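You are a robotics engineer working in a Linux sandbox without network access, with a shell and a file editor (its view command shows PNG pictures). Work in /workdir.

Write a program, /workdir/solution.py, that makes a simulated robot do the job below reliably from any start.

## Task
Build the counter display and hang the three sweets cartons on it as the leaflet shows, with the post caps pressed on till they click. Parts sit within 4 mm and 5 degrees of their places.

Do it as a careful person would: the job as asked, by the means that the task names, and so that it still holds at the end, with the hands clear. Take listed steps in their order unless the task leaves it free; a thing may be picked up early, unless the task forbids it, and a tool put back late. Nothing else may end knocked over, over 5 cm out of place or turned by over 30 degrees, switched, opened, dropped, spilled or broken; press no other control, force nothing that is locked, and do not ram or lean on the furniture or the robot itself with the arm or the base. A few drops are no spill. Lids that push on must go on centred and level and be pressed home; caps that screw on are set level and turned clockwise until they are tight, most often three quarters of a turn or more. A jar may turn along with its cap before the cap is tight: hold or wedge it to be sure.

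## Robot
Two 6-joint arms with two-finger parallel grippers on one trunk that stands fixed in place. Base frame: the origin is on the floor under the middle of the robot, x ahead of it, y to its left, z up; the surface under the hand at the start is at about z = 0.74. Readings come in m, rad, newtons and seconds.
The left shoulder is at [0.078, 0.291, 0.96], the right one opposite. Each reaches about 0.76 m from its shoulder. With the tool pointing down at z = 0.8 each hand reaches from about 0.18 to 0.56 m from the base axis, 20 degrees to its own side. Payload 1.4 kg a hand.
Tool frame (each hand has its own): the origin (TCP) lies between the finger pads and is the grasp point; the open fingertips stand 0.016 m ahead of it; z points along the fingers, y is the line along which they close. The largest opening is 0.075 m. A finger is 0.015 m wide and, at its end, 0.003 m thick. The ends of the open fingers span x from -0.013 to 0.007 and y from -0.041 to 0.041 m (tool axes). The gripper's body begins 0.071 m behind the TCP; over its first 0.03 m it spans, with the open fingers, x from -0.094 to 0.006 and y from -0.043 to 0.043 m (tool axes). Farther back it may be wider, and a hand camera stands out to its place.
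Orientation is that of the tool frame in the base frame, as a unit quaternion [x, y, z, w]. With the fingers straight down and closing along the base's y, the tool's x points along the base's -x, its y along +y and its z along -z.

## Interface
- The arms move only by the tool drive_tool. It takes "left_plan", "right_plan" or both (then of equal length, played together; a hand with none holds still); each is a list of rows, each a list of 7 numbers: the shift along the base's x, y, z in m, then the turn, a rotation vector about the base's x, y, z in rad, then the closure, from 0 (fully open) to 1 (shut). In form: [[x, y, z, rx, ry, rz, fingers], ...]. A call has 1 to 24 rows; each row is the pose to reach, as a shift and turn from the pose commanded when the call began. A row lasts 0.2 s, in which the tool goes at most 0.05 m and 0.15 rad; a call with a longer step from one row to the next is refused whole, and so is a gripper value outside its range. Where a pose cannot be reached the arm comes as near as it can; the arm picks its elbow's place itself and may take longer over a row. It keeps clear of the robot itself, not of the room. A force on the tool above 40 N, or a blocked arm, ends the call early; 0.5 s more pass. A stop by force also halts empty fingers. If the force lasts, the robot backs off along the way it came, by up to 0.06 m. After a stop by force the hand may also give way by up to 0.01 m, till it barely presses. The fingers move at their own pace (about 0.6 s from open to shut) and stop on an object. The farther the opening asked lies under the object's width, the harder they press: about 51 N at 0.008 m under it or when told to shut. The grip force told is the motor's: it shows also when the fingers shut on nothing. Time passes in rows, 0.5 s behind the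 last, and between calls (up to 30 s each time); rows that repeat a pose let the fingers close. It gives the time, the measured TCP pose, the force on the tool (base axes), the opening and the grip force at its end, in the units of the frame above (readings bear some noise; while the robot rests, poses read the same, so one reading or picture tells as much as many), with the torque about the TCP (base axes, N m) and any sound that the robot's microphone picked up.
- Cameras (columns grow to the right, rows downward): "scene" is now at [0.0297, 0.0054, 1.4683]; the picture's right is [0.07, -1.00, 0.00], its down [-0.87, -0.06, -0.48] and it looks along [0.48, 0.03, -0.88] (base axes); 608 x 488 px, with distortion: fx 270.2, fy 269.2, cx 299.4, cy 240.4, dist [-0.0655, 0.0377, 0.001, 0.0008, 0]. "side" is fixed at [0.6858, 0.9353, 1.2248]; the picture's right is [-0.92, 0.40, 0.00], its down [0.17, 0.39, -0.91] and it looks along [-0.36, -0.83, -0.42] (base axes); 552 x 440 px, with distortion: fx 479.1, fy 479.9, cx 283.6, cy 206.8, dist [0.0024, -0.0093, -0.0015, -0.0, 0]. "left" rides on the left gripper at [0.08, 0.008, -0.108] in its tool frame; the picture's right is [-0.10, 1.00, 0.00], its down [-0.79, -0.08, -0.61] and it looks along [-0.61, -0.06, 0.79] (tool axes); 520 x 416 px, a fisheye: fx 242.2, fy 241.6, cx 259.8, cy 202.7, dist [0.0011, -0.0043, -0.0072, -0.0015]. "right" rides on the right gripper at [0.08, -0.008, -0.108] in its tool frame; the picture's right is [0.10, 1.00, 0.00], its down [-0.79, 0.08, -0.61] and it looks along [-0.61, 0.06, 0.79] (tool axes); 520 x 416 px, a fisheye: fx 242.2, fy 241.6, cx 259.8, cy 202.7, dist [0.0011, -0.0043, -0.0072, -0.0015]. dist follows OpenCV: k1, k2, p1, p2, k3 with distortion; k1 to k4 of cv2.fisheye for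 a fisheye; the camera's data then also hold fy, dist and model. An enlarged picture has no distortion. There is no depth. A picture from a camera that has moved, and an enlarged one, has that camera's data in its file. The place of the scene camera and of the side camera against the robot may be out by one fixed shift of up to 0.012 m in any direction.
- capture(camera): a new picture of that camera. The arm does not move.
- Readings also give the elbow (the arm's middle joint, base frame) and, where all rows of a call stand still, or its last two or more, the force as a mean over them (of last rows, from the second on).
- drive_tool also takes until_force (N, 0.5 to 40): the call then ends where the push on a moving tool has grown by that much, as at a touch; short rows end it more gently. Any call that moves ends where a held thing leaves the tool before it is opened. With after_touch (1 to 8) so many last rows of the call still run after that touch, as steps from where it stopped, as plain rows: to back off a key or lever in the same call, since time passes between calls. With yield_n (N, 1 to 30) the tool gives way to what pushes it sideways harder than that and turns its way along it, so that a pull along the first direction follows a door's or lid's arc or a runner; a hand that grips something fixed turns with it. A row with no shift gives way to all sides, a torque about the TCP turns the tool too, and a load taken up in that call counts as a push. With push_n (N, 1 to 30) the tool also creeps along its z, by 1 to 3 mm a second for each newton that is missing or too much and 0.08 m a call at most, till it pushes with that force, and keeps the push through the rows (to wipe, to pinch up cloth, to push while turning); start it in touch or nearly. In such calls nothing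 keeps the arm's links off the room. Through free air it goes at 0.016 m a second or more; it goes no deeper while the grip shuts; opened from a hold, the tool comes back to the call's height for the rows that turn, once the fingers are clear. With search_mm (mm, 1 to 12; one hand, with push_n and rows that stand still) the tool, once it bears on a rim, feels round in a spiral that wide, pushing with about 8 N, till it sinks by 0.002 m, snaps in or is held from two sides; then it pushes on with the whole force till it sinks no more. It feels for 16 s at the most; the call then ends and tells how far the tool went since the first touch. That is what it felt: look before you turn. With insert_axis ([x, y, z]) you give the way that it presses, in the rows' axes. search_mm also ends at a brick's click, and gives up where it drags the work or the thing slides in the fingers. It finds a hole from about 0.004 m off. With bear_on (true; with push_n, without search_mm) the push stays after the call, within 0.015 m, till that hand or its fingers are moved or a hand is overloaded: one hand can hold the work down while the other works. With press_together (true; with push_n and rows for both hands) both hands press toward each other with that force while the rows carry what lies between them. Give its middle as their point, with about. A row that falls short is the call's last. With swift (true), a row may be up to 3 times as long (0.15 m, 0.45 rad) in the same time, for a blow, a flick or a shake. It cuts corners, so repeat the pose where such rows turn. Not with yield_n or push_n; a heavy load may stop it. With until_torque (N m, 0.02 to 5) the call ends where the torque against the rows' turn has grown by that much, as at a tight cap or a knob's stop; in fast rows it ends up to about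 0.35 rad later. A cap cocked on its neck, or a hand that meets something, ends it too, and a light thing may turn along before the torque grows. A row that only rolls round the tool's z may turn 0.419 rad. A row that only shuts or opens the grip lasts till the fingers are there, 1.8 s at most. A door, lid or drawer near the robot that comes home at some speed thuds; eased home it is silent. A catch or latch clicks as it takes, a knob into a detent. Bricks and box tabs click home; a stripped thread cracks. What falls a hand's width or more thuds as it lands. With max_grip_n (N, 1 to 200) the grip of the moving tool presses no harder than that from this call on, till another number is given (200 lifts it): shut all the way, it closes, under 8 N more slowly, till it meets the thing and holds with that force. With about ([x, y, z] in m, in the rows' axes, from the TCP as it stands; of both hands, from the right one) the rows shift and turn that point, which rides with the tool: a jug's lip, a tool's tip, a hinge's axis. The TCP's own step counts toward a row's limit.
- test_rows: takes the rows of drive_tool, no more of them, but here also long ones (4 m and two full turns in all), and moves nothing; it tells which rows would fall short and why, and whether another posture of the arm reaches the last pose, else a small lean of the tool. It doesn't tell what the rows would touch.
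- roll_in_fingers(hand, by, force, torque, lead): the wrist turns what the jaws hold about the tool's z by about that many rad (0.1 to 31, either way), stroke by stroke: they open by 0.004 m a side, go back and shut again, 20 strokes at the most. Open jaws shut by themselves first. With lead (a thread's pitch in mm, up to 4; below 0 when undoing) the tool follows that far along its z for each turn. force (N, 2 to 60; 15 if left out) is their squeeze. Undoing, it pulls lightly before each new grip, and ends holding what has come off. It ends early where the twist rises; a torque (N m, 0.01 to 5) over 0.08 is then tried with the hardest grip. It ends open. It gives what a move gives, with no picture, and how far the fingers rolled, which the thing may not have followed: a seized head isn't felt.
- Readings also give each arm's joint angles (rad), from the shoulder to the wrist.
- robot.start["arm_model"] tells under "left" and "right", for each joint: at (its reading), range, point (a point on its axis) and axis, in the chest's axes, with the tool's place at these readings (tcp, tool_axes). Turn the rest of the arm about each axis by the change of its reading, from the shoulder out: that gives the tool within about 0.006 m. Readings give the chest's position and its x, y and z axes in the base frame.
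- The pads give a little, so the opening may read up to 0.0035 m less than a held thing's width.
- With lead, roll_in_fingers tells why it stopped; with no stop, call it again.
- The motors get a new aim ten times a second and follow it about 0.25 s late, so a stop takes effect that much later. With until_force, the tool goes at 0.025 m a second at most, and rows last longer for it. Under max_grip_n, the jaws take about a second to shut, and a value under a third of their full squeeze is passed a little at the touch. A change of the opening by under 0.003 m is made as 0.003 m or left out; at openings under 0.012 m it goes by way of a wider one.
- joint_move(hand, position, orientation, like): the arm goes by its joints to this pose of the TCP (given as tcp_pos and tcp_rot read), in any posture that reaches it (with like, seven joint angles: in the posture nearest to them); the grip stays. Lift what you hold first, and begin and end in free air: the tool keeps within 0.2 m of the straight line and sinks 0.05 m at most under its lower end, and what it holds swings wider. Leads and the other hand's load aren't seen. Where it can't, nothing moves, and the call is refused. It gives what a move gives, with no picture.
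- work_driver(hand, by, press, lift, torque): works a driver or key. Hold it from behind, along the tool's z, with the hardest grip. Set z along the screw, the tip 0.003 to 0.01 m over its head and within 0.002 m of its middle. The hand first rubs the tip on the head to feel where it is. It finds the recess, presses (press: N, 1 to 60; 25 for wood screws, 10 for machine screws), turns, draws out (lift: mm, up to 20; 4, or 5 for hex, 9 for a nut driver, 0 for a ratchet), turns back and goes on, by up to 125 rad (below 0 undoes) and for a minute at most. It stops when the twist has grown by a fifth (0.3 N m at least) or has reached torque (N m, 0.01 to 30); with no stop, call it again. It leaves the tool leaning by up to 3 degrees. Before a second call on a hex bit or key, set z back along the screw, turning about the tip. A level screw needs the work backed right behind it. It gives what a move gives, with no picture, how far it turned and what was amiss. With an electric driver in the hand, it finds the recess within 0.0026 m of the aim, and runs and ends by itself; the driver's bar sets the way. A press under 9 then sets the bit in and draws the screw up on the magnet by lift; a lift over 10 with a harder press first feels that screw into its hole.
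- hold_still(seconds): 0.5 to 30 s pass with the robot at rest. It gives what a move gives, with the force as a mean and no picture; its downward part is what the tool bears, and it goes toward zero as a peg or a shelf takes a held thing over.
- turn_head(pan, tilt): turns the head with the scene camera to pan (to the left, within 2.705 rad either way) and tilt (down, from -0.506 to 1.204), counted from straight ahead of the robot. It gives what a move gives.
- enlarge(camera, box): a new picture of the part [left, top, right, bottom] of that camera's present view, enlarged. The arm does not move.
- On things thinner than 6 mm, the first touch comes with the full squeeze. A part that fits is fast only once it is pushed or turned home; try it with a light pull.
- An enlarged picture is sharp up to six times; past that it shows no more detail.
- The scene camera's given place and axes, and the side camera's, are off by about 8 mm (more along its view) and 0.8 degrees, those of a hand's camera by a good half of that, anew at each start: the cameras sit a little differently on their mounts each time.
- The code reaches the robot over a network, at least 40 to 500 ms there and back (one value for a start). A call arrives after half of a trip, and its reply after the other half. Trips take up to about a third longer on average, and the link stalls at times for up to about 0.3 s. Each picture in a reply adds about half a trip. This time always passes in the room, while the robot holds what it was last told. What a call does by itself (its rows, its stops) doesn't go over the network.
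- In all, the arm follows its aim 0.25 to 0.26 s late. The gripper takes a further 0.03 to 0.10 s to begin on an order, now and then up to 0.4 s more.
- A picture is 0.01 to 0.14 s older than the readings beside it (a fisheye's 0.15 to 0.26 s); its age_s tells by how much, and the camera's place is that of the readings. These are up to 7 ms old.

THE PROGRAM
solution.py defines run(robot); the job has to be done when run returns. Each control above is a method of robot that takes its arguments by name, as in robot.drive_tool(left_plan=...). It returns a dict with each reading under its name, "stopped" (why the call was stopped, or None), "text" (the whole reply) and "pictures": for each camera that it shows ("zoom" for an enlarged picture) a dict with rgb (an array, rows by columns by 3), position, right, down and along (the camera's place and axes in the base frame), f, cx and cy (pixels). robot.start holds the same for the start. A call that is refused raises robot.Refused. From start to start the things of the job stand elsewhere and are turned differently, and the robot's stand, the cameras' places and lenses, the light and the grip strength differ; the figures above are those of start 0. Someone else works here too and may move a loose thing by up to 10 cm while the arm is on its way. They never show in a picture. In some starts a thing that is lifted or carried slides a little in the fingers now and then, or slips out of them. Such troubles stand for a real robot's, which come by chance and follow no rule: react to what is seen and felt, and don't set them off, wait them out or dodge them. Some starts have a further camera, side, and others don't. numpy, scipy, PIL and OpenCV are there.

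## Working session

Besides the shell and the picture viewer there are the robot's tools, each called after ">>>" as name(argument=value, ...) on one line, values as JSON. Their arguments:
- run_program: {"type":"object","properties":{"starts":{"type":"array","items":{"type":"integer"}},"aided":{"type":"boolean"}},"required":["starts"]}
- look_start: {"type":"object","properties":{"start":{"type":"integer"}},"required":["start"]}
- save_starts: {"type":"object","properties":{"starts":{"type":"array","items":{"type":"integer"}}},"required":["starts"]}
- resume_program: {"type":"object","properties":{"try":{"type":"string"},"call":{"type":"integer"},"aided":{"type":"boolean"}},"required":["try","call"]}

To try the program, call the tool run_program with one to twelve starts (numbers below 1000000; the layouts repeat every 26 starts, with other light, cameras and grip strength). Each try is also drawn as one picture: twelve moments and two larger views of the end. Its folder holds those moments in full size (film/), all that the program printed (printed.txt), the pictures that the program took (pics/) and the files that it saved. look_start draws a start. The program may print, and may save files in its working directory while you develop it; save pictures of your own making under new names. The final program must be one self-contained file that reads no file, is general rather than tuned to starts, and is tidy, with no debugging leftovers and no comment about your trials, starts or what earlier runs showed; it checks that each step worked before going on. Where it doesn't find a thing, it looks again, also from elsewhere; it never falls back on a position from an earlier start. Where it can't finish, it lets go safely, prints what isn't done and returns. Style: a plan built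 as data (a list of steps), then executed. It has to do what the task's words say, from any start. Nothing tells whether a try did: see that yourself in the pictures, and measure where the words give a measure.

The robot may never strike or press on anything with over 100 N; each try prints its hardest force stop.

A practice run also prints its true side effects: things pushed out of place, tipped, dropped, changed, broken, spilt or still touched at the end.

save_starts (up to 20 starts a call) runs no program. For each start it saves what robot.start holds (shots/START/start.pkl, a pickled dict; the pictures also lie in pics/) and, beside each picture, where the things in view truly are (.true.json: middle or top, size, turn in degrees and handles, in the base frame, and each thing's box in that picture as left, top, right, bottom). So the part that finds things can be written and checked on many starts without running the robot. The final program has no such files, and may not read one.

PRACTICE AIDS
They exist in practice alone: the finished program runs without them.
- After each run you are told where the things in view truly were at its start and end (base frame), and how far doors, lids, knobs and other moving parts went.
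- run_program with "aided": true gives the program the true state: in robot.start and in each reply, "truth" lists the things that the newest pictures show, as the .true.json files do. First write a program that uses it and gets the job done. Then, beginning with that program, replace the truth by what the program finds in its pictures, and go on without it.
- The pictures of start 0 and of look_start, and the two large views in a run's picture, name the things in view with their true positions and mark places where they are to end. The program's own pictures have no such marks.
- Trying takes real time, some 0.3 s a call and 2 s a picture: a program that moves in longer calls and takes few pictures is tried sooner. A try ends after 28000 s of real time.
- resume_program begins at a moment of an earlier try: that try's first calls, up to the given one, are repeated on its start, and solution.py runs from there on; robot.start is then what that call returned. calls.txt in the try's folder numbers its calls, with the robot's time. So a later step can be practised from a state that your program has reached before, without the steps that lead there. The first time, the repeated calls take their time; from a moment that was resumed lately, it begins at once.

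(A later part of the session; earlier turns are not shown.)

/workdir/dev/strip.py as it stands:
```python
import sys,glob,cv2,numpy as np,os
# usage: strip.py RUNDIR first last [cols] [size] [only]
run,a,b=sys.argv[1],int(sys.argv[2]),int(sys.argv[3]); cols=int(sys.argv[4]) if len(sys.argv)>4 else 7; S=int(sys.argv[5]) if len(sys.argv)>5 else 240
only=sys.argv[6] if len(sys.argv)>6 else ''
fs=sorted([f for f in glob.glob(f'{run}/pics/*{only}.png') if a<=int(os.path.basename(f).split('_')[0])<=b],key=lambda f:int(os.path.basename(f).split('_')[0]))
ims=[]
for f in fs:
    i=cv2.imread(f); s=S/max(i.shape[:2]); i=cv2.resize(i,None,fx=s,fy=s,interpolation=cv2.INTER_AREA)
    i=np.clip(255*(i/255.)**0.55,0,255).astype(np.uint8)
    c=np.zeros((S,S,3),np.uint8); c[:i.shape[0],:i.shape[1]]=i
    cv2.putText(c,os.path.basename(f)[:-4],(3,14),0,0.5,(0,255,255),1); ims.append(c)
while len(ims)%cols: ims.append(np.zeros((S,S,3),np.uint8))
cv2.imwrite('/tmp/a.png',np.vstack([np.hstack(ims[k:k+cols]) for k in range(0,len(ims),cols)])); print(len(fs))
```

View /tmp/a.png

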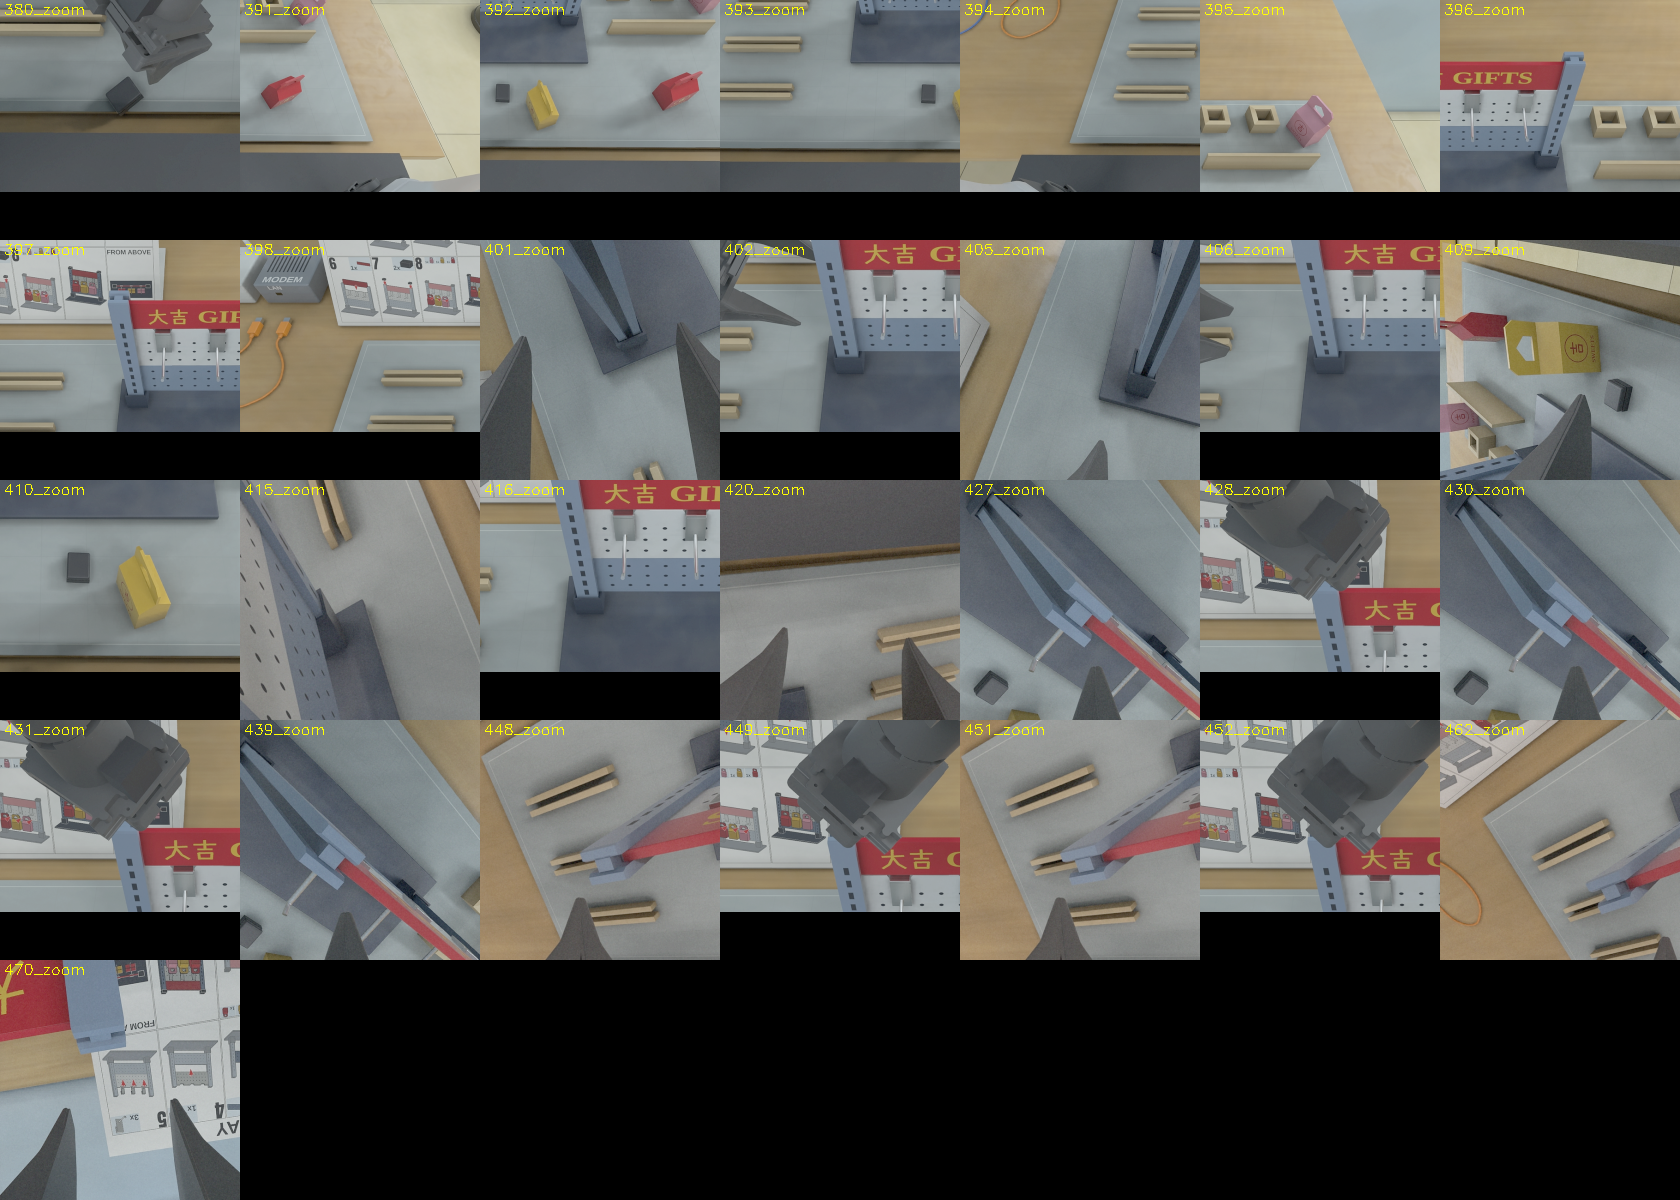

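```bash
cd /workdir && python3 dev/strip.py runs/036_start1010 372 392 5 330; awk '$2>560 && $2<650' runs/036_start1010/calls.txt | awk '{printf "%s:%s:%s ", $1, $2, substr($4,1,1)} END{print ""}' | fold -w 220
```

```text
10
345:562.3:d 346:563.8:d 347:565.3:d 348:569.3:d 349:571.0:h 350:573.8:d 351:574.9:d 352:580.3:d 353:580.5:c 354:581.1:e 355:581.4:e 356:581.8:e 357:582.1:e 358:582.4:e 359:582.8:e 360:583.1:e 361:583.4:e 362:590.5:d 363:
590.8:c 364:591.1:e 365:591.4:e 366:596.4:d 367:596.6:c 368:597.0:e 369:597.3:e 370:604.2:d 371:604.4:c 372:604.8:e 373:605.2:e 374:612.8:d 375:617.2:d 376:617.4:c 377:617.8:e 378:618.1:e 379:628.1:d 380:630.0:d 381:630.
2:c 382:630.5:e 383:641.0:d 384:642.3:d 385:647.9:d 386:649.4:d 387:649.6:c 388:649.9:e 
```

View /tmp/a.png

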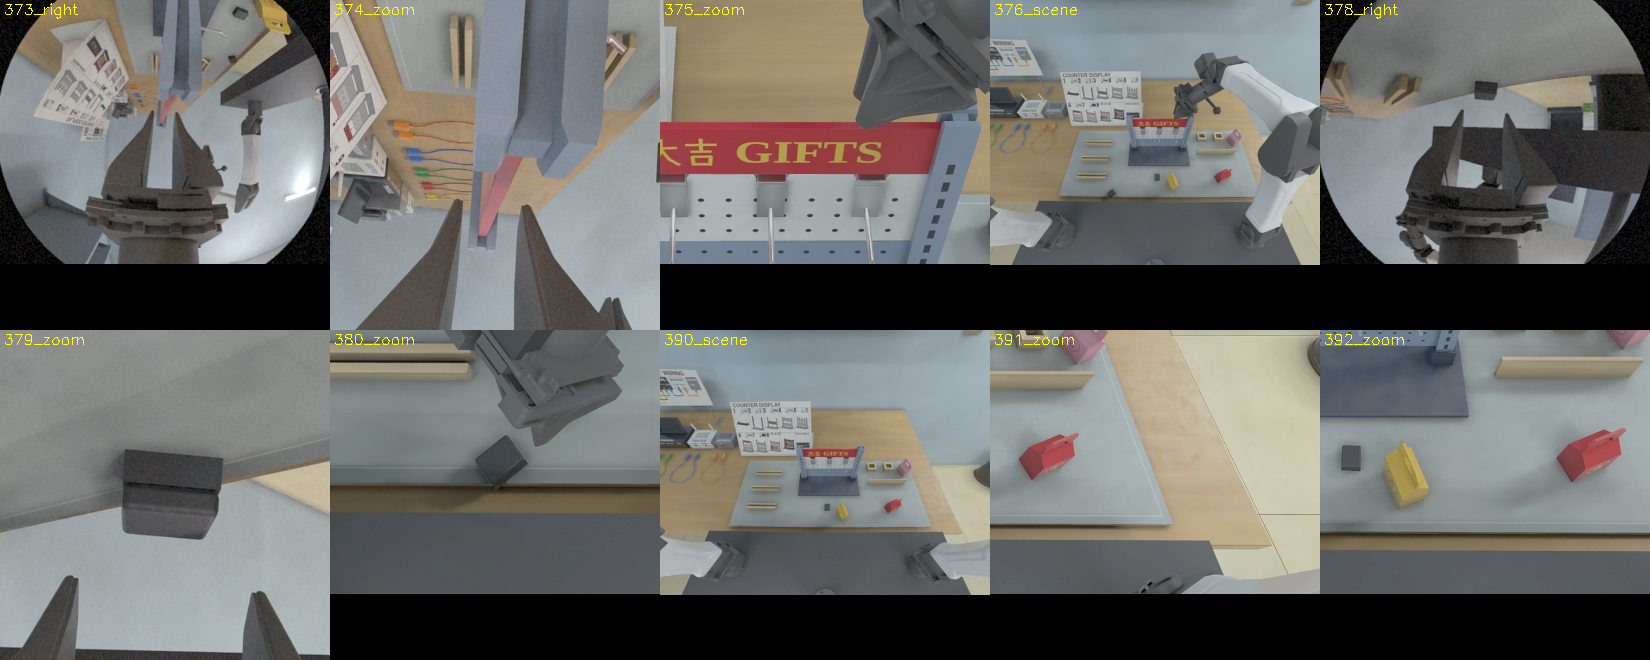

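```bash
cd /workdir && cat src/f_robot.py
```

```text
from e_finding import *  # DEV
from tracing import TRACE  # DEV


# ---------------------------------------------------------------- moving and looking

class Trouble(Exception):
    """A step did not go as planned; the job looks again and goes on from what it finds."""


def read_joints(reply, name):
    return np.array(reply[name + "_joint angles"])[[0, 1, 3, 4, 5, 6]]


class Hand:
    """One arm with its gripper and camera. Poses are true ones, in the kit frame."""

    def __init__(self, rig, index):
        self.rig, self.index, self.name = rig, index, HANDS[index]
        self.arm = rig.world.arms[index]
        start = rig.robot.start
        told = self.arm.shoulder @ links(self.arm.side, read_joints(start, self.name))[-1]
        self.calibration = Calibration(self.arm, inv(told) @ Picture(start["pictures"][self.name]).told)
        self.local = np.eye(4)      # what the last picture showed beyond the calibration
        self.aim = self.read        # the readings that the arm would come to if nothing held it back
        self.closure = 0.0
        self.part = self.grasp = None
        self.shown = False          # whether the head has measured how the part sits in the fingers
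        self.baffled = 0            # how many looks in a row have not made it out

    def reading(self, what):
        return self.rig.reply[f"{self.name}_{what}"]

    @property
    def read(self):
        return read_joints(self.rig.reply, self.name)

    @property
    def joints(self):
        return self.calibration.true_joints(self.read)

    @property
    def tool(self):
        return self.local @ self.calibration.tool(self.read)

    @property
    def load(self):
        return self.part and (self.part.shape, inv(self.grasp.tool))

    def bodies(self):
        return self.arm.bodies(self.joints, self.reading("width"))

    def drive(self, postures, **options):
        """Goes through true postures, a row each; tells why it stopped, if it did."""
        reads = [self.aim]
        for goal in map(self.calibration.read_joints, postures):
            step = step_between(*links(self.arm.side, np.array([reads[-1], goal]))[-1])
            reads += list(np.linspace(reads[-1], goal, int(max(norm(step[:3]) / 0.047, norm(step[3:]) / 0.142)) + 2)[1:])
        told = links(self.arm.side, np.array(reads))[-1]
        for first in range(0, len(reads) - 1, 24):
            rows = step_between(told[first], told[first + 1:first + 25])
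            reply = self.rig.call("drive_tool", **{self.name + "_plan": np.c_[rows, np.full(len(rows), self.closure)].tolist()}, **options)
            stopped = reply["stopped"]
            self.aim = self.read if stopped or "out of reach" in reply["text"] else reads[first + len(rows)]
            if stopped:
                break
        TRACE.drove(self, postures, options)  # DEV
        if "left the tool" in str(stopped) or self.part and self.reading("finger_force") < 3:
            self.shown = False
            self.rig.call("hold_still", seconds=1)
        if self.part:
            just_before = reads[max(norm(reads - self.read, axis=1).argmin() - 2, 0)]
            self.part.pose = (self.local @ self.calibration.tool(just_before) if self.emptied else self.tool) @ inv(self.grasp.tool)
        for hand in self.rig.hands:
            hand.feel()
        return stopped

    @property
    def emptied(self):
        return self.part and self.reading("width") < (1.2 * MM if self.reading("finger_force") > 3 else 0.4 * self.grasp.width)

    def feel(self):
        if self.emptied:
            part, self.part, self.grasp = self.part, None, None
            part.lose()
            raise Trouble(f"the {part.name} slipped out of the {self.name} hand")

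    def slide(self, *stops, step=0.012, **options):
        """Goes straight to each of the tool poses in turn."""
        stops = (self.local @ self.calibration.tool(self.aim), *stops)
        poses = np.concatenate([[*straight(a, b, step, 0.08), b] for a, b in zip(stops, stops[1:])])
        return self.drive(self.arm.solve(inv(self.local) @ poses), **options)

    def off(self, T, points=np.zeros((1, 3))):
        """How far points that ride with the tool are, at the most, from where tool pose T would put them."""
        return norm(apply(self.tool, points) - apply(T, points), axis=1).max()

    def above(self, T):
        """How far the held part's corners are, at the most, above where tool pose T would put them."""
        return apply((self.tool - T) @ inv(self.grasp.tool), self.part.shape.corners)[:, 2].max()

    def settle(self, T, tolerance, points=np.zeros((1, 3))):
        """Takes up what the soft joints leave over, in free air."""
        for _ in range(3):
            if self.off(T, points) < tolerance:
                break
            self.aim = self.read
            self.slide(T)

    def press(self, T, force):
        """Stays at tool pose T and bears down with a force, by leading each soft joint as far as it will give."""
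        q = self.arm.solve(inv(self.local) @ T)
        heights = self.arm.frames(q + 1e-5 * np.eye(7, 6, -1))[-1][:, 2, 3]
        lead = -force * (heights[1:] - heights[0]) / 1e-5 / STIFFNESS
        return self.drive(np.linspace(self.calibration.true_joints(self.aim), q + lead, 4)[1:])

    def lift_clear(self):
        """Raises a held part that stands in something, or lets it go if the arm can't. Tells whether it moved."""
        if not self.part:
            return False
        poses = pose(np.arange(0, 250, 5)[:, None] * MM * Z) @ self.tool
        clear = gap(self.part.shape, poses @ inv(self.grasp.tool), planes_of(self.rig.world.bodies([self.part])))
        if clear[0] > 2 * MM:
            return False
        q = self.arm.solve(poses)
        room = self.arm.gap(q, self.reading("width"), self.rig.world.planes(self.index, [self.part]))
        within = np.logical_and.accumulate((self.arm.slack(q) > 0) & (room > min(room[0], 0) - 2 * MM))
        best = np.where(within, clear.clip(None, 0.015).round(3), -1).argmax()
        TRACE.say("lift clear", 5 * best, clear[[0, best]])  # DEV
        if clear[best] < -2 * MM or best and self.slide(poses[best], until_force=15):
            name = self.part.name
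            self.unload()
            raise Trouble(f"the {name} does not lift clear")
        return best > 0

    def travel(self, q, width=None):
        """Goes to a posture round everything that is in the way; the fingers take the opening meanwhile."""
        other = self.rig.hands[1 - self.index]
        self.lift_clear()
        self.local, self.aim = np.eye(4), self.read
        planes = planes_of(self.rig.world.bodies([self.part]) + other.bodies())
        widest = max(self.reading("width"), width or 0)
        path = Wayfinder(self.arm, self.rig.world.rng, (self.joints, q), lambda q: self.arm.gap(q, widest, planes, self.load)).find()
        if path is None or self.arm.slack(q) < 0 or self.arm.gap(q[None], width or widest, planes, self.load)[0] < -2 * MM:
            raise Trouble(f"no free way for the {self.name} arm")
        if width is not None:
            self.closure = 1 - width / OPEN
        postures = []
        for a, b in zip(path, path[1:]):
            fine = self.arm.frames(np.linspace(a, b, 41))[-1]
            steps = step_between(fine[:-1], fine[1:])
            rate = max(norm(steps[:, :3], axis=1).max() / 0.045, norm(steps[:, 3:], axis=1).max() / 0.138, np.abs(b - a).max() / 10)
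            n = int(40 * rate) + 1
            postures += [a + (b - a) * t / n for t in (0.4, *(np.arange(n - 1) + 1.3), n - 0.15, n)]
        stopped, T = self.drive(postures), self.arm.frames(q)[-1]
        if not stopped and self.off(T) > 0.01:
            self.rig.call("hold_still", seconds=1.5)
        if stopped or self.off(T) > 0.02:
            raise Trouble(f"the {self.name} arm did not get through: {stopped or 'it fell short'}")

    def travel_to(self, T, width=None):
        self.travel(self.arm.solve(T), width)

    @property
    def idle(self):
        return not self.part and np.abs(self.joints - PARKED).max() > 0.15

    def park(self):
        if self.idle:
            self.travel(PARKED)

    def withdraw(self):
        """Parks an empty hand. If it has just lost a part or finds no free way, it first feels its way back and up."""
        if self.idle and self.closure == 1:
            self.closure = 1 - max(self.reading("width"), 0) / OPEN     # still closing, the fingers could catch the part by a corner
            self.feel_away()
            self.fingers(0.7)
        try:
            self.park()
        except Trouble:
            self.feel_away()
            self.park()

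    def feel_away(self):
        self.aim = self.read
        self.slide(at(z=15) @ self.tool @ at(z=-35), until_force=8)

    def fingers(self, closure, **options):
        self.closure = closure
        self.rig.call("drive_tool", **{self.name + "_plan": [[0] * 6 + [closure]]}, **options)

    def take(self, part, grasp):
        self.fingers(1, max_grip_n=float(grasp.force))
        width, least = self.reading("width"), grasp.width * (1 - grasp.skew) - 4 * MM
        if not max(least, 1.5 * MM) < width < grasp.width + 3 * MM:
            self.fingers(1 - opening(grasp.width) / OPEN)
            return False
        self.part = part
        self.grasp = replace(grasp, cost=np.zeros(()), leeway=np.array(2.5 * MM), width=np.minimum(grasp.width, width + 2 * MM))
        part.seat, part.last, part.clicked, part.cramped, self.shown, self.baffled = None, None, False, 0, False, 0
        return True

    def let_go(self, barely=False):
        width, self.part, self.grasp = self.grasp.width, None, None
        self.fingers(1 - (width + 5 * MM if barely else opening(width)) / OPEN)

    def unload(self):
        """The last resort for a part that has no place to go: it is lowered till it touches something, and let go."""
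        if part := self.part:
            self.slide(at(z=-1000 * self.tool[2, 3]) @ self.tool, until_force=5)
            self.let_go()
            part.lose()
            self.feel_away()


class Rig:
    """The robot with both hands and the head camera, and what is known of the things before it."""

    def __init__(self, robot):
        self.robot, self.reply, self.clicks = robot, robot.start, 0
        self.fold_arms()
        self.call("turn_head", pan=0, tilt=0.95)
        self.head_picture = self.capture("scene")
        kit = find_foot(self.head_picture)
        self.world = World(kit)
        self.world.parts = [Part(name, kind, SEATS[seat].pose, SEATS[seat], colour) for name, kind, colour, seat in PACKED]
        self.head = inv(kit) @ self.head_picture.told
        self.fit_head([self.head_picture], np.r_[sigmas(8, 0.8)[:5], 2 * DEG])
        kit = self.head_picture.told @ inv(self.head)
        self.world.place(pose([*kit[:2, 3], MAT_Z * MM], rot(Z, np.arctan2(kit[1, 0], kit[0, 0]))))
        self.hands = [Hand(self, i) for i in (0, 1)]
        self.mat = {name: mat_colour(self.head_picture, self.head, self.world.standing()) for name in ("scene", *HANDS)}

    def call(self, control, **arguments):
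        try:
            reply = getattr(self.robot, control)(**arguments)
        except self.robot.Refused as refusal:
            raise Trouble(f"{control} was refused: {refusal}")
        if "left_width" in reply:
            self.reply = reply
        self.clicks += any(sound in str(reply.get("heard")) for sound in ("snap", "click"))
        TRACE.call(self, control, arguments, reply)  # DEV
        return reply

    def fold_arms(self):
        """Swings both arms out to the sides, high over the table and out of the head's view."""
        plans = {}
        for name, side in zip(HANDS, (1, -1)):
            T = links(side, np.linspace(read_joints(self.reply, name), PARKED, 23))[-1]
            plans[name + "_plan"] = np.c_[step_between(T[0], T[1:]), np.zeros(22)].tolist()
        self.call("drive_tool", **plans)

    def capture(self, camera):
        return Picture(self.call("capture", camera=camera)["pictures"][camera])

    def enlarge(self, camera, whole, points):
        """An enlarged picture round points, which are given in the camera's frame."""
        uv = whole.project(points).clip(0, whole.size)
        width = np.clip((np.ptp(uv, axis=0) * [1, 1.25]).max() * 1.15 + 10, whole.size[0] / 6, whole.size[0])
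        half = np.array([0.5, 0.4]) * width
        middle = ((uv.min(0) + uv.max(0)) / 2).clip(half, whole.size - half)
        box = np.r_[middle - half, middle + half].astype(int).tolist()
        return Picture(self.call("enlarge", camera=camera, box=box)["pictures"]["zoom"])

    def close_up(self, points):
        return self.enlarge("scene", self.head_picture, apply(inv(self.head), points))

    def arms(self):
        return [body for hand in self.hands for body in hand.bodies()]

    def fit_head(self, pics, doubt):
        shapes, poses = zip(*self.world.bodies(self.world.loose()))
        fit = fit_cameras(pics, shapes, lambda x: ([twist(x) @ self.head] * len(pics), np.array(poses)), np.diag(doubt**2))
        if fit.quality() < SURE:
            raise Trouble("the kit is not to be seen on the table")
        self.head = twist(fit.x) @ self.head

    def follow_kit(self):
        """Moves the kit frame along if the kit has been pushed over the table."""
        pic, (shapes, poses) = self.capture("scene"), zip(*self.world.bodies(self.world.loose()), *self.arms())
        still, moved = (fit_cameras([pic], shapes, lambda x: ([twist(x) @ self.head], np.array(poses)), np.diag(spread**2))
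                        for spread in (sigmas(0.5, 0.05), sigmas((25, 25, 0.1), (0.01, 0.01, 3))))
        TRACE.say("kit", "%.2f %.2f" % (still.quality(), moved.quality()), (moved.x / sigmas(1, 1)).round(1))  # DEV
        if moved.quality() > max(0.44, still.quality() + 0.12):
            before = self.head
            self.head = twist(moved.x) @ before
            self.fit_head(self.tiles(), sigmas((2, 2, 0.1), (0.01, 0.01, 0.3)))
            self.world.kit = self.world.kit @ before @ inv(self.head)
            for hand in self.hands:
                hand.calibration.told_base = self.head @ inv(before) @ hand.calibration.told_base
                hand.calibration.learn(0)

    def tiles(self):
        """The whole work top in enlarged pictures from the head."""
        return [self.close_up(np.array(rect(span(120, x), span(150, y), 20)) * MM) for x in (-120, 150) for y in (-430, -145, 145, 430)]

    def head_views(self, pics):
        return [View(pic, self.head, self.arms(), self.mat["scene"]) for pic in pics]

    def look(self, hand, doubts=(), spots=(), unsure=()):
        """Fits the hand's camera, and each part in doubts (part: covariance about its middle), to new pictures.

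        spots are groups of points to enlarge, with the hand's camera and with the head's. Parts in unsure are left out.
        Gives how well each doubted part matches (nan if it is out of sight), and the views.
        """
        calibration, doubts, world = hand.calibration, dict(doubts), self.world
        whole = self.capture(hand.name)
        read = joints_for(hand.arm.side, inv(hand.arm.shoulder) @ whole.told @ inv(calibration.told_mount))
        camera, J, scatter = calibration.expect(read)
        if hand.part:
            hand.part.pose = camera @ inv(calibration.mount) @ inv(hand.grasp.tool)
        parts = list(doubts) + [p for p in world.parts if p not in doubts and p not in unsure and p.pose is not None]
        own = hand.bodies()
        bodies = [(p.shape.bare() if p in world.loose() and p not in doubts else p.shape, p.pose) for p in parts]
        bodies += world.furniture() + self.hands[1 - hand.index].bodies() + own
        shapes, poses = [b[0] for b in bodies], np.array([b[1] for b in bodies])
        riding = [k for k, p in enumerate(parts) if p is hand.part] + list(range(len(bodies) - len(own), len(bodies)))
        centres = pose(np.array([p.shape.centre for p in doubts]).reshape(-1, 3))

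        def enlarged(name, picture, eye):
            found = []
            for points in spots:
                seen = apply(inv(eye), points)
                shown = picture.shows(seen)
                if (shown & ~hidden(points, eye[:3, 3], planes_of(self.arms()))).mean() > 0.15:
                    found.append(self.enlarge(name, picture, seen[shown]))
            return found

        near, far = [whole] + enlarged(hand.name, whole, camera), enlarged("scene", self.head_picture, self.head)

        def place(x):
            moves = twist(x.reshape(-1, 6))
            T = poses.copy()
            T[:len(doubts)] = T[:len(doubts)] @ centres @ moves[2:] @ inv(centres)
            T[riding] = camera @ moves[0] @ inv(camera) @ T[riding]
            return [camera @ moves[0]] * len(near) + [self.head @ moves[1]] * len(far), T

        prior = block_diag(2 * (J @ calibration.cov @ J.T + scatter), np.diag(sigmas(0.3, 0.02) ** 2), *doubts.values())
        fit = (fit_edges if doubts or spots else fit_cameras)(near + far, shapes, place, prior)
        if not (doubts or spots) and fit.quality() < 0.37:
            raise Trouble(f"the {hand.name} hand's camera does not make out the kit")
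        cameras, found = place(fit.x)
        calibration.update(J, scatter, prior[:6, :6], fit.x[:6], np.linalg.inv(fit.information)[:6, :6])
        tool = cameras[0] @ inv(calibration.mount)
        hand.local = tool @ inv(calibration.tool(read))
        quality = {part: fit.quality(k) if (fit.owner == k).sum() >= 10 else np.nan for k, part in enumerate(doubts)}
        for k, part in enumerate(doubts):
            if fit.quality(k) > SURE:
                part.pose = found[k]
                if part is hand.part:
                    hand.grasp = replace(hand.grasp, tool=inv(part.pose) @ tool)
        colour = mat_colour(whole, cameras[0], world.standing() + self.arms())
        self.mat[hand.name] = self.mat[hand.name] if colour is None else colour
        TRACE.look(self, hand, near + far, cameras, shapes, poses, found, fit, doubts, quality)  # DEV
        return quality, [View(pic, cameras[0], self.arms(), self.mat[hand.name]) for pic in near] + self.head_views(far)


SURE = 0.3      # the share of a part's edges that must show for it to count as seen
PACKED = [("foot", "foot", "black", "mat"),
          *[("post", "post", "blue", f"holder {i}") for i in (0, 1)],
          ("plain pegboard", "plain", "blue", "rack plain"),
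          ("notched pegboard", "notched", "white", "rack notched"),
          *[("hook", "hook", "metal", f"rail {i}") for i in (0, 1, 2)],
          ("sign", "sign", "red", "rack sign")]
```

```bash
cd /workdir && grep -n -E "^class |^def |    def " src/c_planning.py
```

```text
7:class Grasps:
16:    def __getitem__(self, i):
19:    def __len__(self):
22:    def some(self, count, rng):
28:    def also(self, other):
32:    def skew(self):
36:    def plus(self, cost):
41:def pinches(point, axis, width, force, cost=0.0, depth=8, step=15, tilt=0):
53:def by_the_tips(T, width, force, cost):
60:def panel_pinches(height):
75:def hook_pinches():
83:def carton_pinches():
119:def random_grasps(kind, rng, n):
136:def tipped(shape, tool, width):
146:def hand_gap(T, width, planes):
150:def lowest(bodies):
155:def fitting(kind, grasps):
160:def all_grasps(kind):
165:def fingertip_presses(point):
177:def opening(width):
184:class Seat:
193:    def poses(self):
197:    def stations(self, step):
203:class Part:
216:    def shape(self):
220:    def middle(self):
223:    def lay(self, T, seat=None):
226:    def lose(self):
231:def up(*heights):
253:def resting(T, cost=0.0):
257:def dropped(shape, xy, R):
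270:def half_turn(axis, z=0):
285:def same_pose(part, A, B, shift, angle):
292:def variants(kind, seat):
301:class Arm:
304:    def __init__(self, name, kit):
310:    def solve(self, T):
313:    def frames(self, q):
316:    def slack(self, q):
323:    def bodies(self, q, width):
327:    def gap(self, q, width, planes, load=None):
346:def exposure(P):
351:def poses_of(seats):
355:def hopeful(costs, count):
361:class Leg:
370:class World:
373:    def __init__(self, kit):
381:    def place(self, kit):
386:    def lots(self, draw=0):
389:    def furniture(self):
392:    def standing(self, without=()):
396:    def bodies(self, without=()):
399:    def loose(self):
402:    def in_seat(self, name):
405:    def mates(self, seat):
408:    def as_built(self, seat):
417:    def sits_well(self, part, roughly=False):
421:    def exit(self, part):
431:    def planes(self, hand, without=()):
435:    def misgiving(self, place, grasps):
442:    def reach(self, part, seat, grasps, without=()):
469:    def back_off(arm, shape, place, grasps, planes):
489:    def at_seats(self, part, seats, grasps, without):
494:    def pickups(self, part, without=()):
496:        def possible(grasps):
508:    def enders(self, part, goal, without=()):
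513:    def built(self, kinds=("post", "hook", *RACKS)):
520:    def hardship(self, part):
524:    def asides(self, part, goal):
542:    def riddance(self, part, grasp, blind):
553:    def route(self, part, starts, goal, without=()):
570:    def spare_seats(self, part, rng):
577:    def free_seats(self, part):
582:    def free_spots(self, part, faces, rng, n=2500):
592:    def hopes(self, places, grasps, slack=2 * LEAST_SLACK, floor=0.0):
604:    def showing(self, part, grasp, start, eye, n=20000):
620:    def vantage(self, hand, mount, points, odds, n=20000):
636:    def meeting(self, part, place, mine, other, without=()):
645:class Router:
651:    def __init__(self, world, part, without, starts, ends, between, rng):
675:    def best_chain(self, distrust):
698:    def check(self, a, seat, b):
717:    def first_leg(self, rival):
736:class Wayfinder:
739:    def __init__(self, arm, rng, ends, clearance):
745:    def advance(self, a, b, partly=False):
759:    def aims(self, tree, n=14):
769:    def grow(self, tree, aims, most):
780:    def shortened(self, way):
790:    def find(self):
```

```bash
cd /workdir && sed -n '299,512p;590,804p' src/c_planning.py
```

```text
# ---------------------------------------------------------------- what an arm can do

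class Arm:
    """An arm's true kinematics in the kit frame, as far as the pictures have shown them."""

    def __init__(self, name, kit):
        self.name, self.side = name, 1 if name == "left" else -1
        self.shoulder = pose([0.06, 0.3 * self.side, 0.96])
        self.base = inv(kit) @ self.shoulder
        self.offset = np.zeros(6)

    def solve(self, T):
        return joints_for(self.side, inv(self.base) @ T)

    def frames(self, q):
        return [self.base @ F for F in links(self.side, q)]

    def slack(self, q):
        """How far joint angles stay from their limits and from the straight elbow."""
        read = q - self.offset
        room = np.minimum(read - JOINT_LOW, JOINT_HIGH - read)
        room[..., 2] = np.minimum((np.minimum(q, read)[..., 2] - FORE_ANGLE - 0.1) / 2, 2.6 - read[..., 2])
        return room.min(-1)

    def bodies(self, q, width):
        F = self.frames(q)
        return list(zip(LIMBS, F)) + hand_bodies(F[-1], width)

    def gap(self, q, width, planes, load=None):
        """Clearance at each posture q; load: a held shape and its pose in the tool's frame."""
        bodies = self.bodies(q, width)[1:]
        if load:
            bodies.append((load[0], bodies[3][1] @ load[1]))
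        with_shoulder = np.concatenate([planes, planes_of([(LIMBS[0], self.base)])])
        told = self.shoulder @ np.array(links(self.side, q - self.offset))
        return np.min([gap(shape, T, with_shoulder if k > 1 else planes) for k, (shape, T) in enumerate(bodies)]
                      + [gap(shape, T, GUARD.planes) for shape, T in [(LIMBS[3], told[3]), *hand_bodies(told[-1], width)]], axis=0)


# ---------------------------------------------------------------- choosing grasps

REGRASP = 3.0
LEAST_SLACK = 0.03
PULLS = [(x * d, y * d) for d in (15, 35, 70, 120) for x, y in ((-1, 0), (1, 0), (0, 1), (0, -1))]
BACK_SHIFTS = [rot(Y, a * DEG) @ (-Z * d * MM) for a, d in ((0, 45), (35, 45), (-35, 45), (0, 75), (70, 45), (0, 30), (-70, 45))]


def exposure(P):
    """A cost for holding a part at these points: from over the table's edge or the display, it would fall badly."""
    return 3 * ramp(P[:, 0], -0.1, -0.22) + ramp(P[:, 0], -0.07, -0.02) * ramp(np.abs(P[:, 1]), 0.22, 0.16) + 2 * P[:, 2]


def poses_of(seats):
    return np.array([seat.pose for seat in seats]).reshape(-1, 4, 4)


def hopeful(costs, count):
    """The indices of the lowest finite costs."""
    return np.argsort(costs)[:min(np.isfinite(costs).sum(), count)]


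@dataclass
class Leg:
    """What to do with a held part: put it into a seat, or hold it out in the air for the other hand's grasp."""
    cost: float
    grasp: Grasps
    seat: Seat
    taker: Grasps = None
    final: bool = False


class World:
    """The arms, the parts and the furniture."""

    def __init__(self, kit):
        self.parts = []
        self.rng = np.random.default_rng(0)
        self.seed = 0           # plans drawn with one seed agree with each other
        self.failures = []      # hands and tool poses with which something went wrong
        self.grasps = {kind: all_grasps(kind) for kind in PINCHES}
        self.place(kit)

    def place(self, kit):
        """Sets the kit frame's pose in the robot's base frame."""
        self.kit = kit
        self.arms = [Arm(name, kit) for name in HANDS]

    def lots(self, draw=0):
        return np.random.default_rng([self.seed, draw])

    def furniture(self):
        return [(shape, np.eye(4)) for shape in (TABLE, MAT, STANDS, ROOM)] + [(TRUNK, inv(self.kit))]

    def standing(self, without=()):
        """All bodies but the table and the mat."""
        return self.bodies(without)[2:]

    def bodies(self, without=()):
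        return self.furniture() + [(p.shape, p.pose) for p in self.parts if p not in without and p.pose is not None]

    def loose(self):
        return [p for p in self.parts if p.seat and p.seat.name == "table"]

    def in_seat(self, name):
        return next((p for p in self.parts if p.seat and p.seat.name == name), None)

    def mates(self, seat):
        return [part for name in seat.mates if (part := self.in_seat(name))]

    def as_built(self, seat):
        """The seat, moved along with the parts that make it."""
        mates = self.mates(seat)
        if not mates:
            return seat
        ideal, real = (np.vstack([apply(T(p), p.shape.corners) for p in mates]) for T in (lambda p: p.seat.pose, lambda p: p.pose))
        R = Rotation.align_vectors(real - real.mean(0), ideal - ideal.mean(0))[0].as_matrix()
        return replace(seat, pose=pose(real.mean(0) - R @ ideal.mean(0), R) @ seat.pose)

    def sits_well(self, part, roughly=False):
        shift, angle = (6, 15) if roughly else (3.5, 4.5)
        return same_pose(part, self.as_built(part.seat).pose, part.pose, shift * MM, angle * DEG)

    def exit(self, part):
        """The seat that a part is in, as the part lies. One that has got under something is drawn out before it is lifted."""
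        seat, planes = replace(part.seat, pose=part.pose), planes_of(self.standing([part]))
        pulls = [replace(seat, way=((x, y, 2), (x, y, 35))) for x, y in PULLS if seat.name == "table"]
        for option in (seat, *pulls):
            clear = gap(part.shape, option.stations(0.005), planes)
            if clear.min() > min(clear[0], MM) - 1.5 * MM:
                return option
        return seat

    def planes(self, hand, without=()):
        """What this hand has to keep clear of, with the other arm parked."""
        return planes_of(self.bodies(without) + self.arms[1 - hand].bodies(PARKED, OPEN))

    def misgiving(self, place, grasps):
        """A cost for each grasp that would bring a hand to about where it has failed before."""
        cost = np.zeros(len(grasps))
        for hand, T in self.failures if len(grasps) else ():
            cost += 1.2 * (grasps.hand == hand) * np.exp(-norm(step_between(T, place @ grasps.tool) / sigmas(30, 20), axis=1) ** 2)
        return cost

    def reach(self, part, seat, grasps, without=()):
        """The cost of each grasp at a seat (inf if it cannot be had), and the shift by which the open hand backs off."""
        cost, back = np.full(len(grasps), np.inf), np.zeros((len(grasps), 3))
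        way = seat.stations(0.03)
        others = planes_of((p.shape, p.pose) for p in self.loose() if p is not part and p not in without)
        if gap(part.shape, way[-1:], others).min() < 0:
            return cost, back
        for hand, arm in enumerate(self.arms):
            i = np.flatnonzero(grasps.hand == hand)
            q = arm.solve(way @ grasps.tool[i, None])
            slack = np.where(np.abs(np.diff(q, axis=1)).max((1, 2)) < 0.7, arm.slack(q).min(1) + 10 * grasps.leeway[i], -1)
            i, q, slack = (a[slack > LEAST_SLACK] for a in (i, q, slack))
            if not len(i):
                continue
            planes = self.planes(hand, (part, *without))
            clear = arm.gap(q[:, 0], opening(grasps.width[i]), planes) + grasps.leeway[i]
            i, q, slack, clear = (a[clear > 0] for a in (i, q, slack, clear))
            if not len(i):
                continue
            further = arm.gap(q.reshape(-1, 6), np.repeat(grasps.width[i], len(way)), planes).reshape(len(i), -1)
            clear = np.minimum(clear, further.min(1) + grasps.leeway[i])
            i, slack, clear = (a[clear > 0] for a in (i, slack, clear))
            ease, back[i] = self.back_off(arm, part.shape, seat.pose, grasps[i], planes)
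            cost[i] = ease + 0.05 / slack + 3 * MM / (clear + 1.5 * MM)
        return cost + self.misgiving(seat.pose, grasps), back

    @staticmethod
    def back_off(arm, shape, place, grasps, planes):
        """The best straight way for the open hand away from a part: its cost, and the shift in the tool's frame."""
        cost, back = np.full(len(grasps), np.inf), np.zeros((len(grasps), 3))
        own = planes_of([(shape, place)])
        for k, shift in enumerate(BACK_SHIFTS):
            i = np.flatnonzero(cost > 0.5 + 0.1 * k)
            if not len(i):
                break
            q = arm.solve(place @ grasps.tool[i, None] @ pose(np.array([0, 0.25, 0.5, 1])[:, None] * shift))
            slack = np.where(np.abs(np.diff(q, axis=1)).max((1, 2)) < 0.7, arm.slack(q).min(1) + 10 * grasps.leeway[i], -1)
            i, q = i[slack > LEAST_SLACK], q[slack > LEAST_SLACK, 1:]
            if not len(i):
                continue
            clear = arm.gap(q.reshape(-1, 6), np.repeat(opening(grasps.width[i]), 3), np.concatenate([planes, own])).reshape(-1, 3)
            clear += grasps.leeway[i, None]
            new = np.where((clear.min(1) > 0) & (clear[:, 2] > 4 * MM), 0.1 * k + 4 * MM / np.maximum(clear[:, 2], MM), np.inf)
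            i, new = i[new < cost[i]], new[new < cost[i]]
            cost[i], back[i] = new, shift
        return cost, back

    def at_seats(self, part, seats, grasps, without):
        """For each grasp the cost at the best of the seats, and that seat's index."""
        costs = np.array([self.reach(part, seat, grasps, without)[0] + seat.cost for seat in seats])
        return costs.min(0), costs.argmin(0)

    def pickups(self, part, without=()):
        """The grasps with which a part can be taken from where it is. Odd ones are sought where the usual ones are few."""
        def possible(grasps):
            grasps = replace(grasps, leeway=grasps.leeway + part.cramped * MM)
            return grasps.plus(self.reach(part, self.exit(part), grasps, without)[0])

        found = possible(self.grasps[part.kind])
        if len(found) < 8 and part.seat.name == "table":
            grasps = random_grasps(part.kind, self.lots(), 120000)
            grasps = grasps[np.isfinite(self.hopes(part.pose[None], grasps, LEAST_SLACK, TABLE_Z * MM)[0])]
            grasps = grasps[hand_gap(part.pose @ grasps.tool, opening(grasps.width), MAT.planes) > 0]
            found = found.also(possible(fitting(part.kind, grasps[:9000 if part.cramped else 3000])))
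        return found

    def enders(self, part, goal, without=()):
        """The grasps with which a part can be brought into the goal seat."""
        grasps = self.grasps[part.kind]
        return grasps.plus(self.at_seats(part, variants(part.kind, goal), grasps, without)[0])

        return [resting(t, 0.5 * (f > 0)) for t, f in zip(T[free], face[free])]

    def hopes(self, places, grasps, slack=2 * LEAST_SLACK, floor=0.0):
        """A quick guess at the cost of each grasp at each of the part's poses, from the joints' limits and the floor alone."""
        cost = np.full((len(places), len(grasps)), np.inf)
        for hand, arm in enumerate(self.arms):
            g = np.flatnonzero(grasps.hand == hand)
            T = places[:, None] @ grasps.tool[g]
            room = arm.slack(arm.solve(T))
            p, k = np.nonzero(room > slack)
            above = lowest(hand_bodies(T[p, k], opening(grasps.width[g[k]]))) > floor
            cost[p, g[k]] = np.where(above, 0.1 / room[p, k], np.inf)
        return cost

    def showing(self, part, grasp, start, eye, n=20000):
        """A posture near start in which a held part turns its telling side to the eye, and the hand's camera sees the mat."""
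        arm, planes = self.arms[grasp.hand], self.planes(grasp.hand, [part])
        middles = apply(inv(self.kit), self.rng.uniform([0.22, -0.22, 0.92], [0.45, 0.22, 1.17], (n, 3)))
        places = pose(middles, Rotation.random(n, self.rng).as_matrix()) @ pose(-part.shape.centre)
        tools = places @ grasp.tool
        q = arm.solve(tools)
        facing = np.abs((places[:, :3, :3] @ TELLING_SIDE[part.kind] * unit(eye - middles)).sum(1))
        astray = 1 + (tools[:, :3, :3] @ HAND_SIGHT * unit(middles)).sum(1)
        cost = 8 * np.abs(facing - 0.8) + 2 * astray + 2 * norm((q - start) * LEVER, axis=1) + exposure(middles) / 2
        cost[arm.slack(q) < 0.12] = np.inf
        best = hopeful(cost, 150)
        best = best[arm.gap(q[best], grasp.width, planes, (part.shape, inv(grasp.tool))) > 0.025]
        covered = [hidden(apply(places[k], part.shape.points), eye, planes_of(arm.bodies(q[k], grasp.width)), -MM).mean() for k in best]
        return q[best[(cost[best] + 6 * np.array(covered)).argmin()]] if len(best) else start

    def vantage(self, hand, mount, points, odds, n=20000):
        """The posture from which a hand's camera best sees the points, going by their odds; and how well it does."""
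        arm, planes = self.arms[hand], self.planes(hand)
        R = Rotation.random(n, self.rng).as_matrix()
        R = R[R[:, 2, 2] < -0.45]
        aims = points[self.rng.choice(len(points), len(R), p=odds / odds.sum())]
        cameras = pose(aims - R[..., 2] * self.rng.uniform(0.22, 0.4, (len(R), 1)), R)
        q = arm.solve(cameras @ inv(mount))
        cameras, q = (a[arm.slack(q) > 0.12] for a in (cameras, q))
        seen = apply(inv(cameras), points)
        worth = odds * ramp(unit(seen)[..., 2], 0.65, 0.85) * ramp(norm(seen, axis=2), 0.55, 0.25)
        best = np.argsort(-worth.sum(1))[:400]
        best = self.rng.permutation(best[arm.gap(q[best], OPEN, planes) > 0.025])[:40]
        merits = [worth[k] @ ~hidden(points, cameras[k, :3, 3], planes_of(self.standing() + arm.bodies(q[k], OPEN))) for k in best]
        return (q[best[np.argmax(merits)]], max(merits)) if merits else (PARKED, 0)

    def meeting(self, part, place, mine, other, without=()):
        """Cost and back-off shift for one hand of a handover while the other holds the part at place."""
        arm, second = self.arms[mine.hand], self.arms[other.hand]
        planes = planes_of(self.bodies([part, *without]) + second.bodies(second.solve(place @ other.tool), opening(other.width)))
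        clear = arm.gap(arm.solve(place @ mine.tool)[None], opening(mine.width), planes)[0]
        cost, back = self.back_off(arm, part.shape, place, mine[None], planes)
        return (cost + self.misgiving(place, mine[None]))[0] + (0.008 / clear if clear > 0.006 else np.inf), back[0]


class Router:
    """Seeks the cheapest chain of set-downs and handovers from one of the start grasps to one of the end grasps.

    Each link has a guessed cost at first, and is checked in full only once it lies on the best chain.
    """

    def __init__(self, world, part, without, starts, ends, between, rng):
        self.world, self.part, self.without = world, part, without
        starts, ends, usual = starts.some(80, rng), ends.some(120, rng), world.grasps[part.kind]
        self.grasps = grasps = starts.also(usual[rng.permutation(len(usual))[:between]]).also(ends)
        self.is_start, self.is_end = np.arange(len(grasps)) < len(starts), np.arange(len(grasps)) >= len(grasps) - len(ends)
        self.seats = world.spare_seats(part, rng)
        self.at_seat = world.hopes(poses_of(self.seats), grasps)
        self.passing = np.full((len(grasps), len(grasps)), np.inf)
        self.seat_checked, self.meetings = np.zeros(len(self.seats), bool), {}
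        if between or part.kind not in SET_DOWN:
            middles = apply(inv(world.kit), rng.uniform([0.25, -0.15, 0.93], [0.44, 0.2, 1.12], (1500, 3)))
            places = pose(middles, Rotation.random(len(middles), rng).as_matrix()) @ pose(-part.shape.centre)
            self.places = places[gap(part.shape, places, planes_of(world.bodies([part, *without]))) >= 0.03]
            risk = exposure(apply(self.places, part.shape.centre))[:, None] / 4
            self.in_air = world.hopes(self.places, grasps) + (part.kind in SET_DOWN) + risk
            by_a_tooth = (part.kind == "notched") & (grasps.width > 0.02)
            self.in_air += 3 * by_a_tooth * ramp(self.places[:, 2, 2:3], 0.95, 0.3)
            for a in np.flatnonzero(~self.is_end):
                b = np.flatnonzero(~self.is_start & (grasps.hand != grasps.hand[a]))
                giver = planes_of(hand_bodies(grasps.tool[a], opening(grasps.width[a])))
                b = b[hand_gap(grasps.tool[b], opening(grasps.width[b]), giver) > 0.008]
                there = self.in_air[np.isfinite(self.in_air[:, a])]
                self.passing[a, b] = (there[:, a, None] + there[:, b]).min(0, initial=np.inf)

    def best_chain(self, distrust):
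        """The cheapest chain's cost and its links (grasp, seat or None, next grasp); unchecked links cost distrust more."""
        at_seat = self.at_seat + distrust / 2 * ~self.seat_checked[:, None]
        passing = self.passing + distrust
        for a, b in self.meetings:
            passing[a, b] = self.passing[a, b]
        to_go = np.where(self.is_end, 0, np.inf)
        while True:
            taking = np.where(self.is_start, np.inf, REGRASP + self.grasps.cost + to_go)
            by_seat = at_seat + ((at_seat + taking).min(1) + [s.cost for s in self.seats])[:, None]
            by_air = passing + taking
            shorter = np.minimum(by_seat.min(0, initial=np.inf), by_air.min(1))
            if not (shorter < to_go).any():
                break
            to_go = np.minimum(to_go, shorter)
        total = np.where(self.is_start, self.grasps.cost + to_go, np.inf)
        links, a = [], total.argmin()
        while np.isfinite(total.min()) and not self.is_end[a]:
            seat = None if by_air[a].min() == to_go[a] else by_seat[:, a].argmin()
            links.append((a, seat, (by_air[a] if seat is None else at_seat[seat] + taking).argmin()))
            a = links[-1][2]
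        return total.min(), links

    def check(self, a, seat, b):
        """Puts a link's true cost in place of the guess. Grasps that disappoint are trusted less elsewhere."""
        world, grasps = self.world, self.grasps
        if seat is not None:
            g = np.isfinite(self.at_seat[seat])
            self.at_seat[seat, g] = world.reach(self.part, self.seats[seat], grasps[g], self.without)[0]
            self.seat_checked[seat] = True
            self.at_seat[np.ix_(~self.seat_checked, g & np.isinf(self.at_seat[seat]))] += 0.05
            return
        hope = self.in_air[:, a] + self.in_air[:, b]
        for k in hopeful(hope, 3):
            cost = hope[k] + sum(world.meeting(self.part, self.places[k], grasps[i], grasps[j], self.without)[0] for i, j in ((a, b), (b, a)))
            if np.isfinite(cost):
                break
        else:
            self.passing[a] += 0.1
            self.passing[:, b] += 0.1
        self.passing[a, b], self.meetings[a, b] = cost, Seat("air", self.places[k], ())

    def first_leg(self, rival):
        """The first leg of the best chain that holds up, or the rival leg if there is no cheaper one."""
        for distrust in np.r_[0.5 + 0.04 * np.arange(150), 1e3]:
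            cost, links = self.best_chain(distrust)
            if cost >= min(rival.cost, 1e3):
                break
            unchecked = [(a, seat, b) for a, seat, b in links if not ((a, b) in self.meetings if seat is None else self.seat_checked[seat])]
            if not unchecked:
                a, seat, b = links[0]
                return Leg(cost, self.grasps[a], *((self.meetings[a, b], self.grasps[b]) if seat is None else (self.seats[seat],)))
            self.check(*unchecked[0])
        return rival


# ---------------------------------------------------------------- finding ways

LEVER = np.array([0.5, 0.5, 0.4, 0.3, 0.25, 0.15])     # about how far the arm's parts move for a radian of each joint


class Wayfinder:
    """Finds postures between which an arm can move straight, by growing a tree of ways from either end."""

    def __init__(self, arm, rng, ends, clearance):
        self.arm, self.rng, self.ends, self.clearance = arm, rng, np.array(ends), clearance
        self.end_gaps = clearance(self.ends)
        self.slack = min(arm.slack(self.ends).min() - 0.01, 0.1)
        self.room = FAR / 2

    def advance(self, a, b, partly=False):
        """The share of each straight way from a to b that is free, or 0 unless partly. Near the ends, less room will do."""
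        count = (norm((b - a) * LEVER, axis=1) / 0.012).astype(int) + 1
        owner = np.repeat(np.arange(len(b)), count)
        steps = np.arange(len(owner)) - np.repeat(np.cumsum(count) - count, count)
        q = b[owner] - (1 - (steps + 1) / count[owner])[:, None] * (b - a)[owner]
        needed = (self.end_gaps - 0.002 + 0.06 * norm((q[:, None] - self.ends) * LEVER, axis=2)).min(1).clip(None, self.room)
        free = count.copy()
        for batch in (steps % 9 == 5, (steps % 3 == 2) & (steps % 9 != 5), steps % 3 != 2):
            k = np.flatnonzero(batch & (steps < free[owner]))
            k = k[self.clearance(q[k]) < needed[k]]
            np.minimum.at(free, owner[k], steps[k] * partly)
        return free / count

    def aims(self, tree, n=14):
        """Random postures: some a little back, up or aside from the tree's tips, some round the straight way."""
        rng, tips = self.rng, np.array([tree[k][-1] for k in self.rng.integers(len(tree), size=n)])
        T, moves = self.arm.frames(tips)[-1], rng.normal(size=(n, 6)) * sigmas(50, 10) * rng.random((n, 1))
        moves[:, :3] += rng.uniform(-0.08, 0.16, (n, 1)).clip(0) * T[:, 2, :3] - rng.uniform(-0.08, 0.16, (n, 1)).clip(0) * Z
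        wide = self.ends[0] + rng.uniform(-0.2, 1.2, (n, 1)) * np.diff(self.ends, axis=0)
        wide += rng.normal(size=(n, 6)) * rng.uniform(0.05, 0.7, (n, 1))
        aims = np.vstack([self.arm.solve(T @ twist(moves)), wide])
        return aims[self.arm.slack(aims) > self.slack]

    def grow(self, tree, aims, most):
        """Lengthens the ways of a tree toward the aims. Gives those that got there, by the aim's index."""
        tips = np.array([way[-1] for way in tree])
        distance = norm((aims[:, None] - tips) * LEVER, axis=2)
        nearest, far = distance.argmin(1), distance.min(1) + 1e-9
        a, limit = tips[nearest], np.minimum(1, most / far)
        share = limit * self.advance(a, a + limit[:, None] * (aims - a), partly=True)
        ways = [tree[k] + [q] for k, q in zip(nearest, a + share[:, None] * (aims - a))]
        tree += [way for way, gained in zip(ways, share * far) if gained > 0.012]
        return {k: ways[k] for k in np.flatnonzero(share == 1)}

    def shortened(self, way):
        """The way with its corners cut, and in the opposite direction."""
        points = np.vstack([np.linspace(a, b, int(norm((b - a) * LEVER) / 0.06) + 2)[1:] for a, b in zip(way, way[1:])])
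        short = [way[0]]
        while len(points):
            farthest_first = np.array_split(np.arange(len(points))[::-1], len(points) // 5 + 1)
            k = next((k for some in farthest_first for k in some[self.advance(short[-1], points[some]) == 1]), 0)
            short, points = short + [points[k]], points[k + 1:]
        return short[::-1]

    def find(self):
        trees = [[self.ends[0]]], [[self.ends[1]]]
        for k, room in enumerate(np.linspace(0.027, 0.004, 40)):
            self.room = min(room, FAR / 2)
            if self.advance(self.ends[0], self.ends[1:])[0] == 1:
                return self.ends
            tree, other = trees[k % 2], trees[1 - k % 2]
            old = len(tree)
            self.grow(tree, self.aims(tree), 0.25)
            fresh = tree[old:] or tree[:1]
            ways = [fresh[i] + way[-2::-1] for i, way in self.grow(other, np.array([way[-1] for way in fresh]), np.inf).items()]
            if ways:
                way = min(ways, key=lambda way: norm(np.diff(way, axis=0) * LEVER, axis=1).sum())
                return self.shortened(self.shortened(way[::-1] if k % 2 else way))
        return None
```

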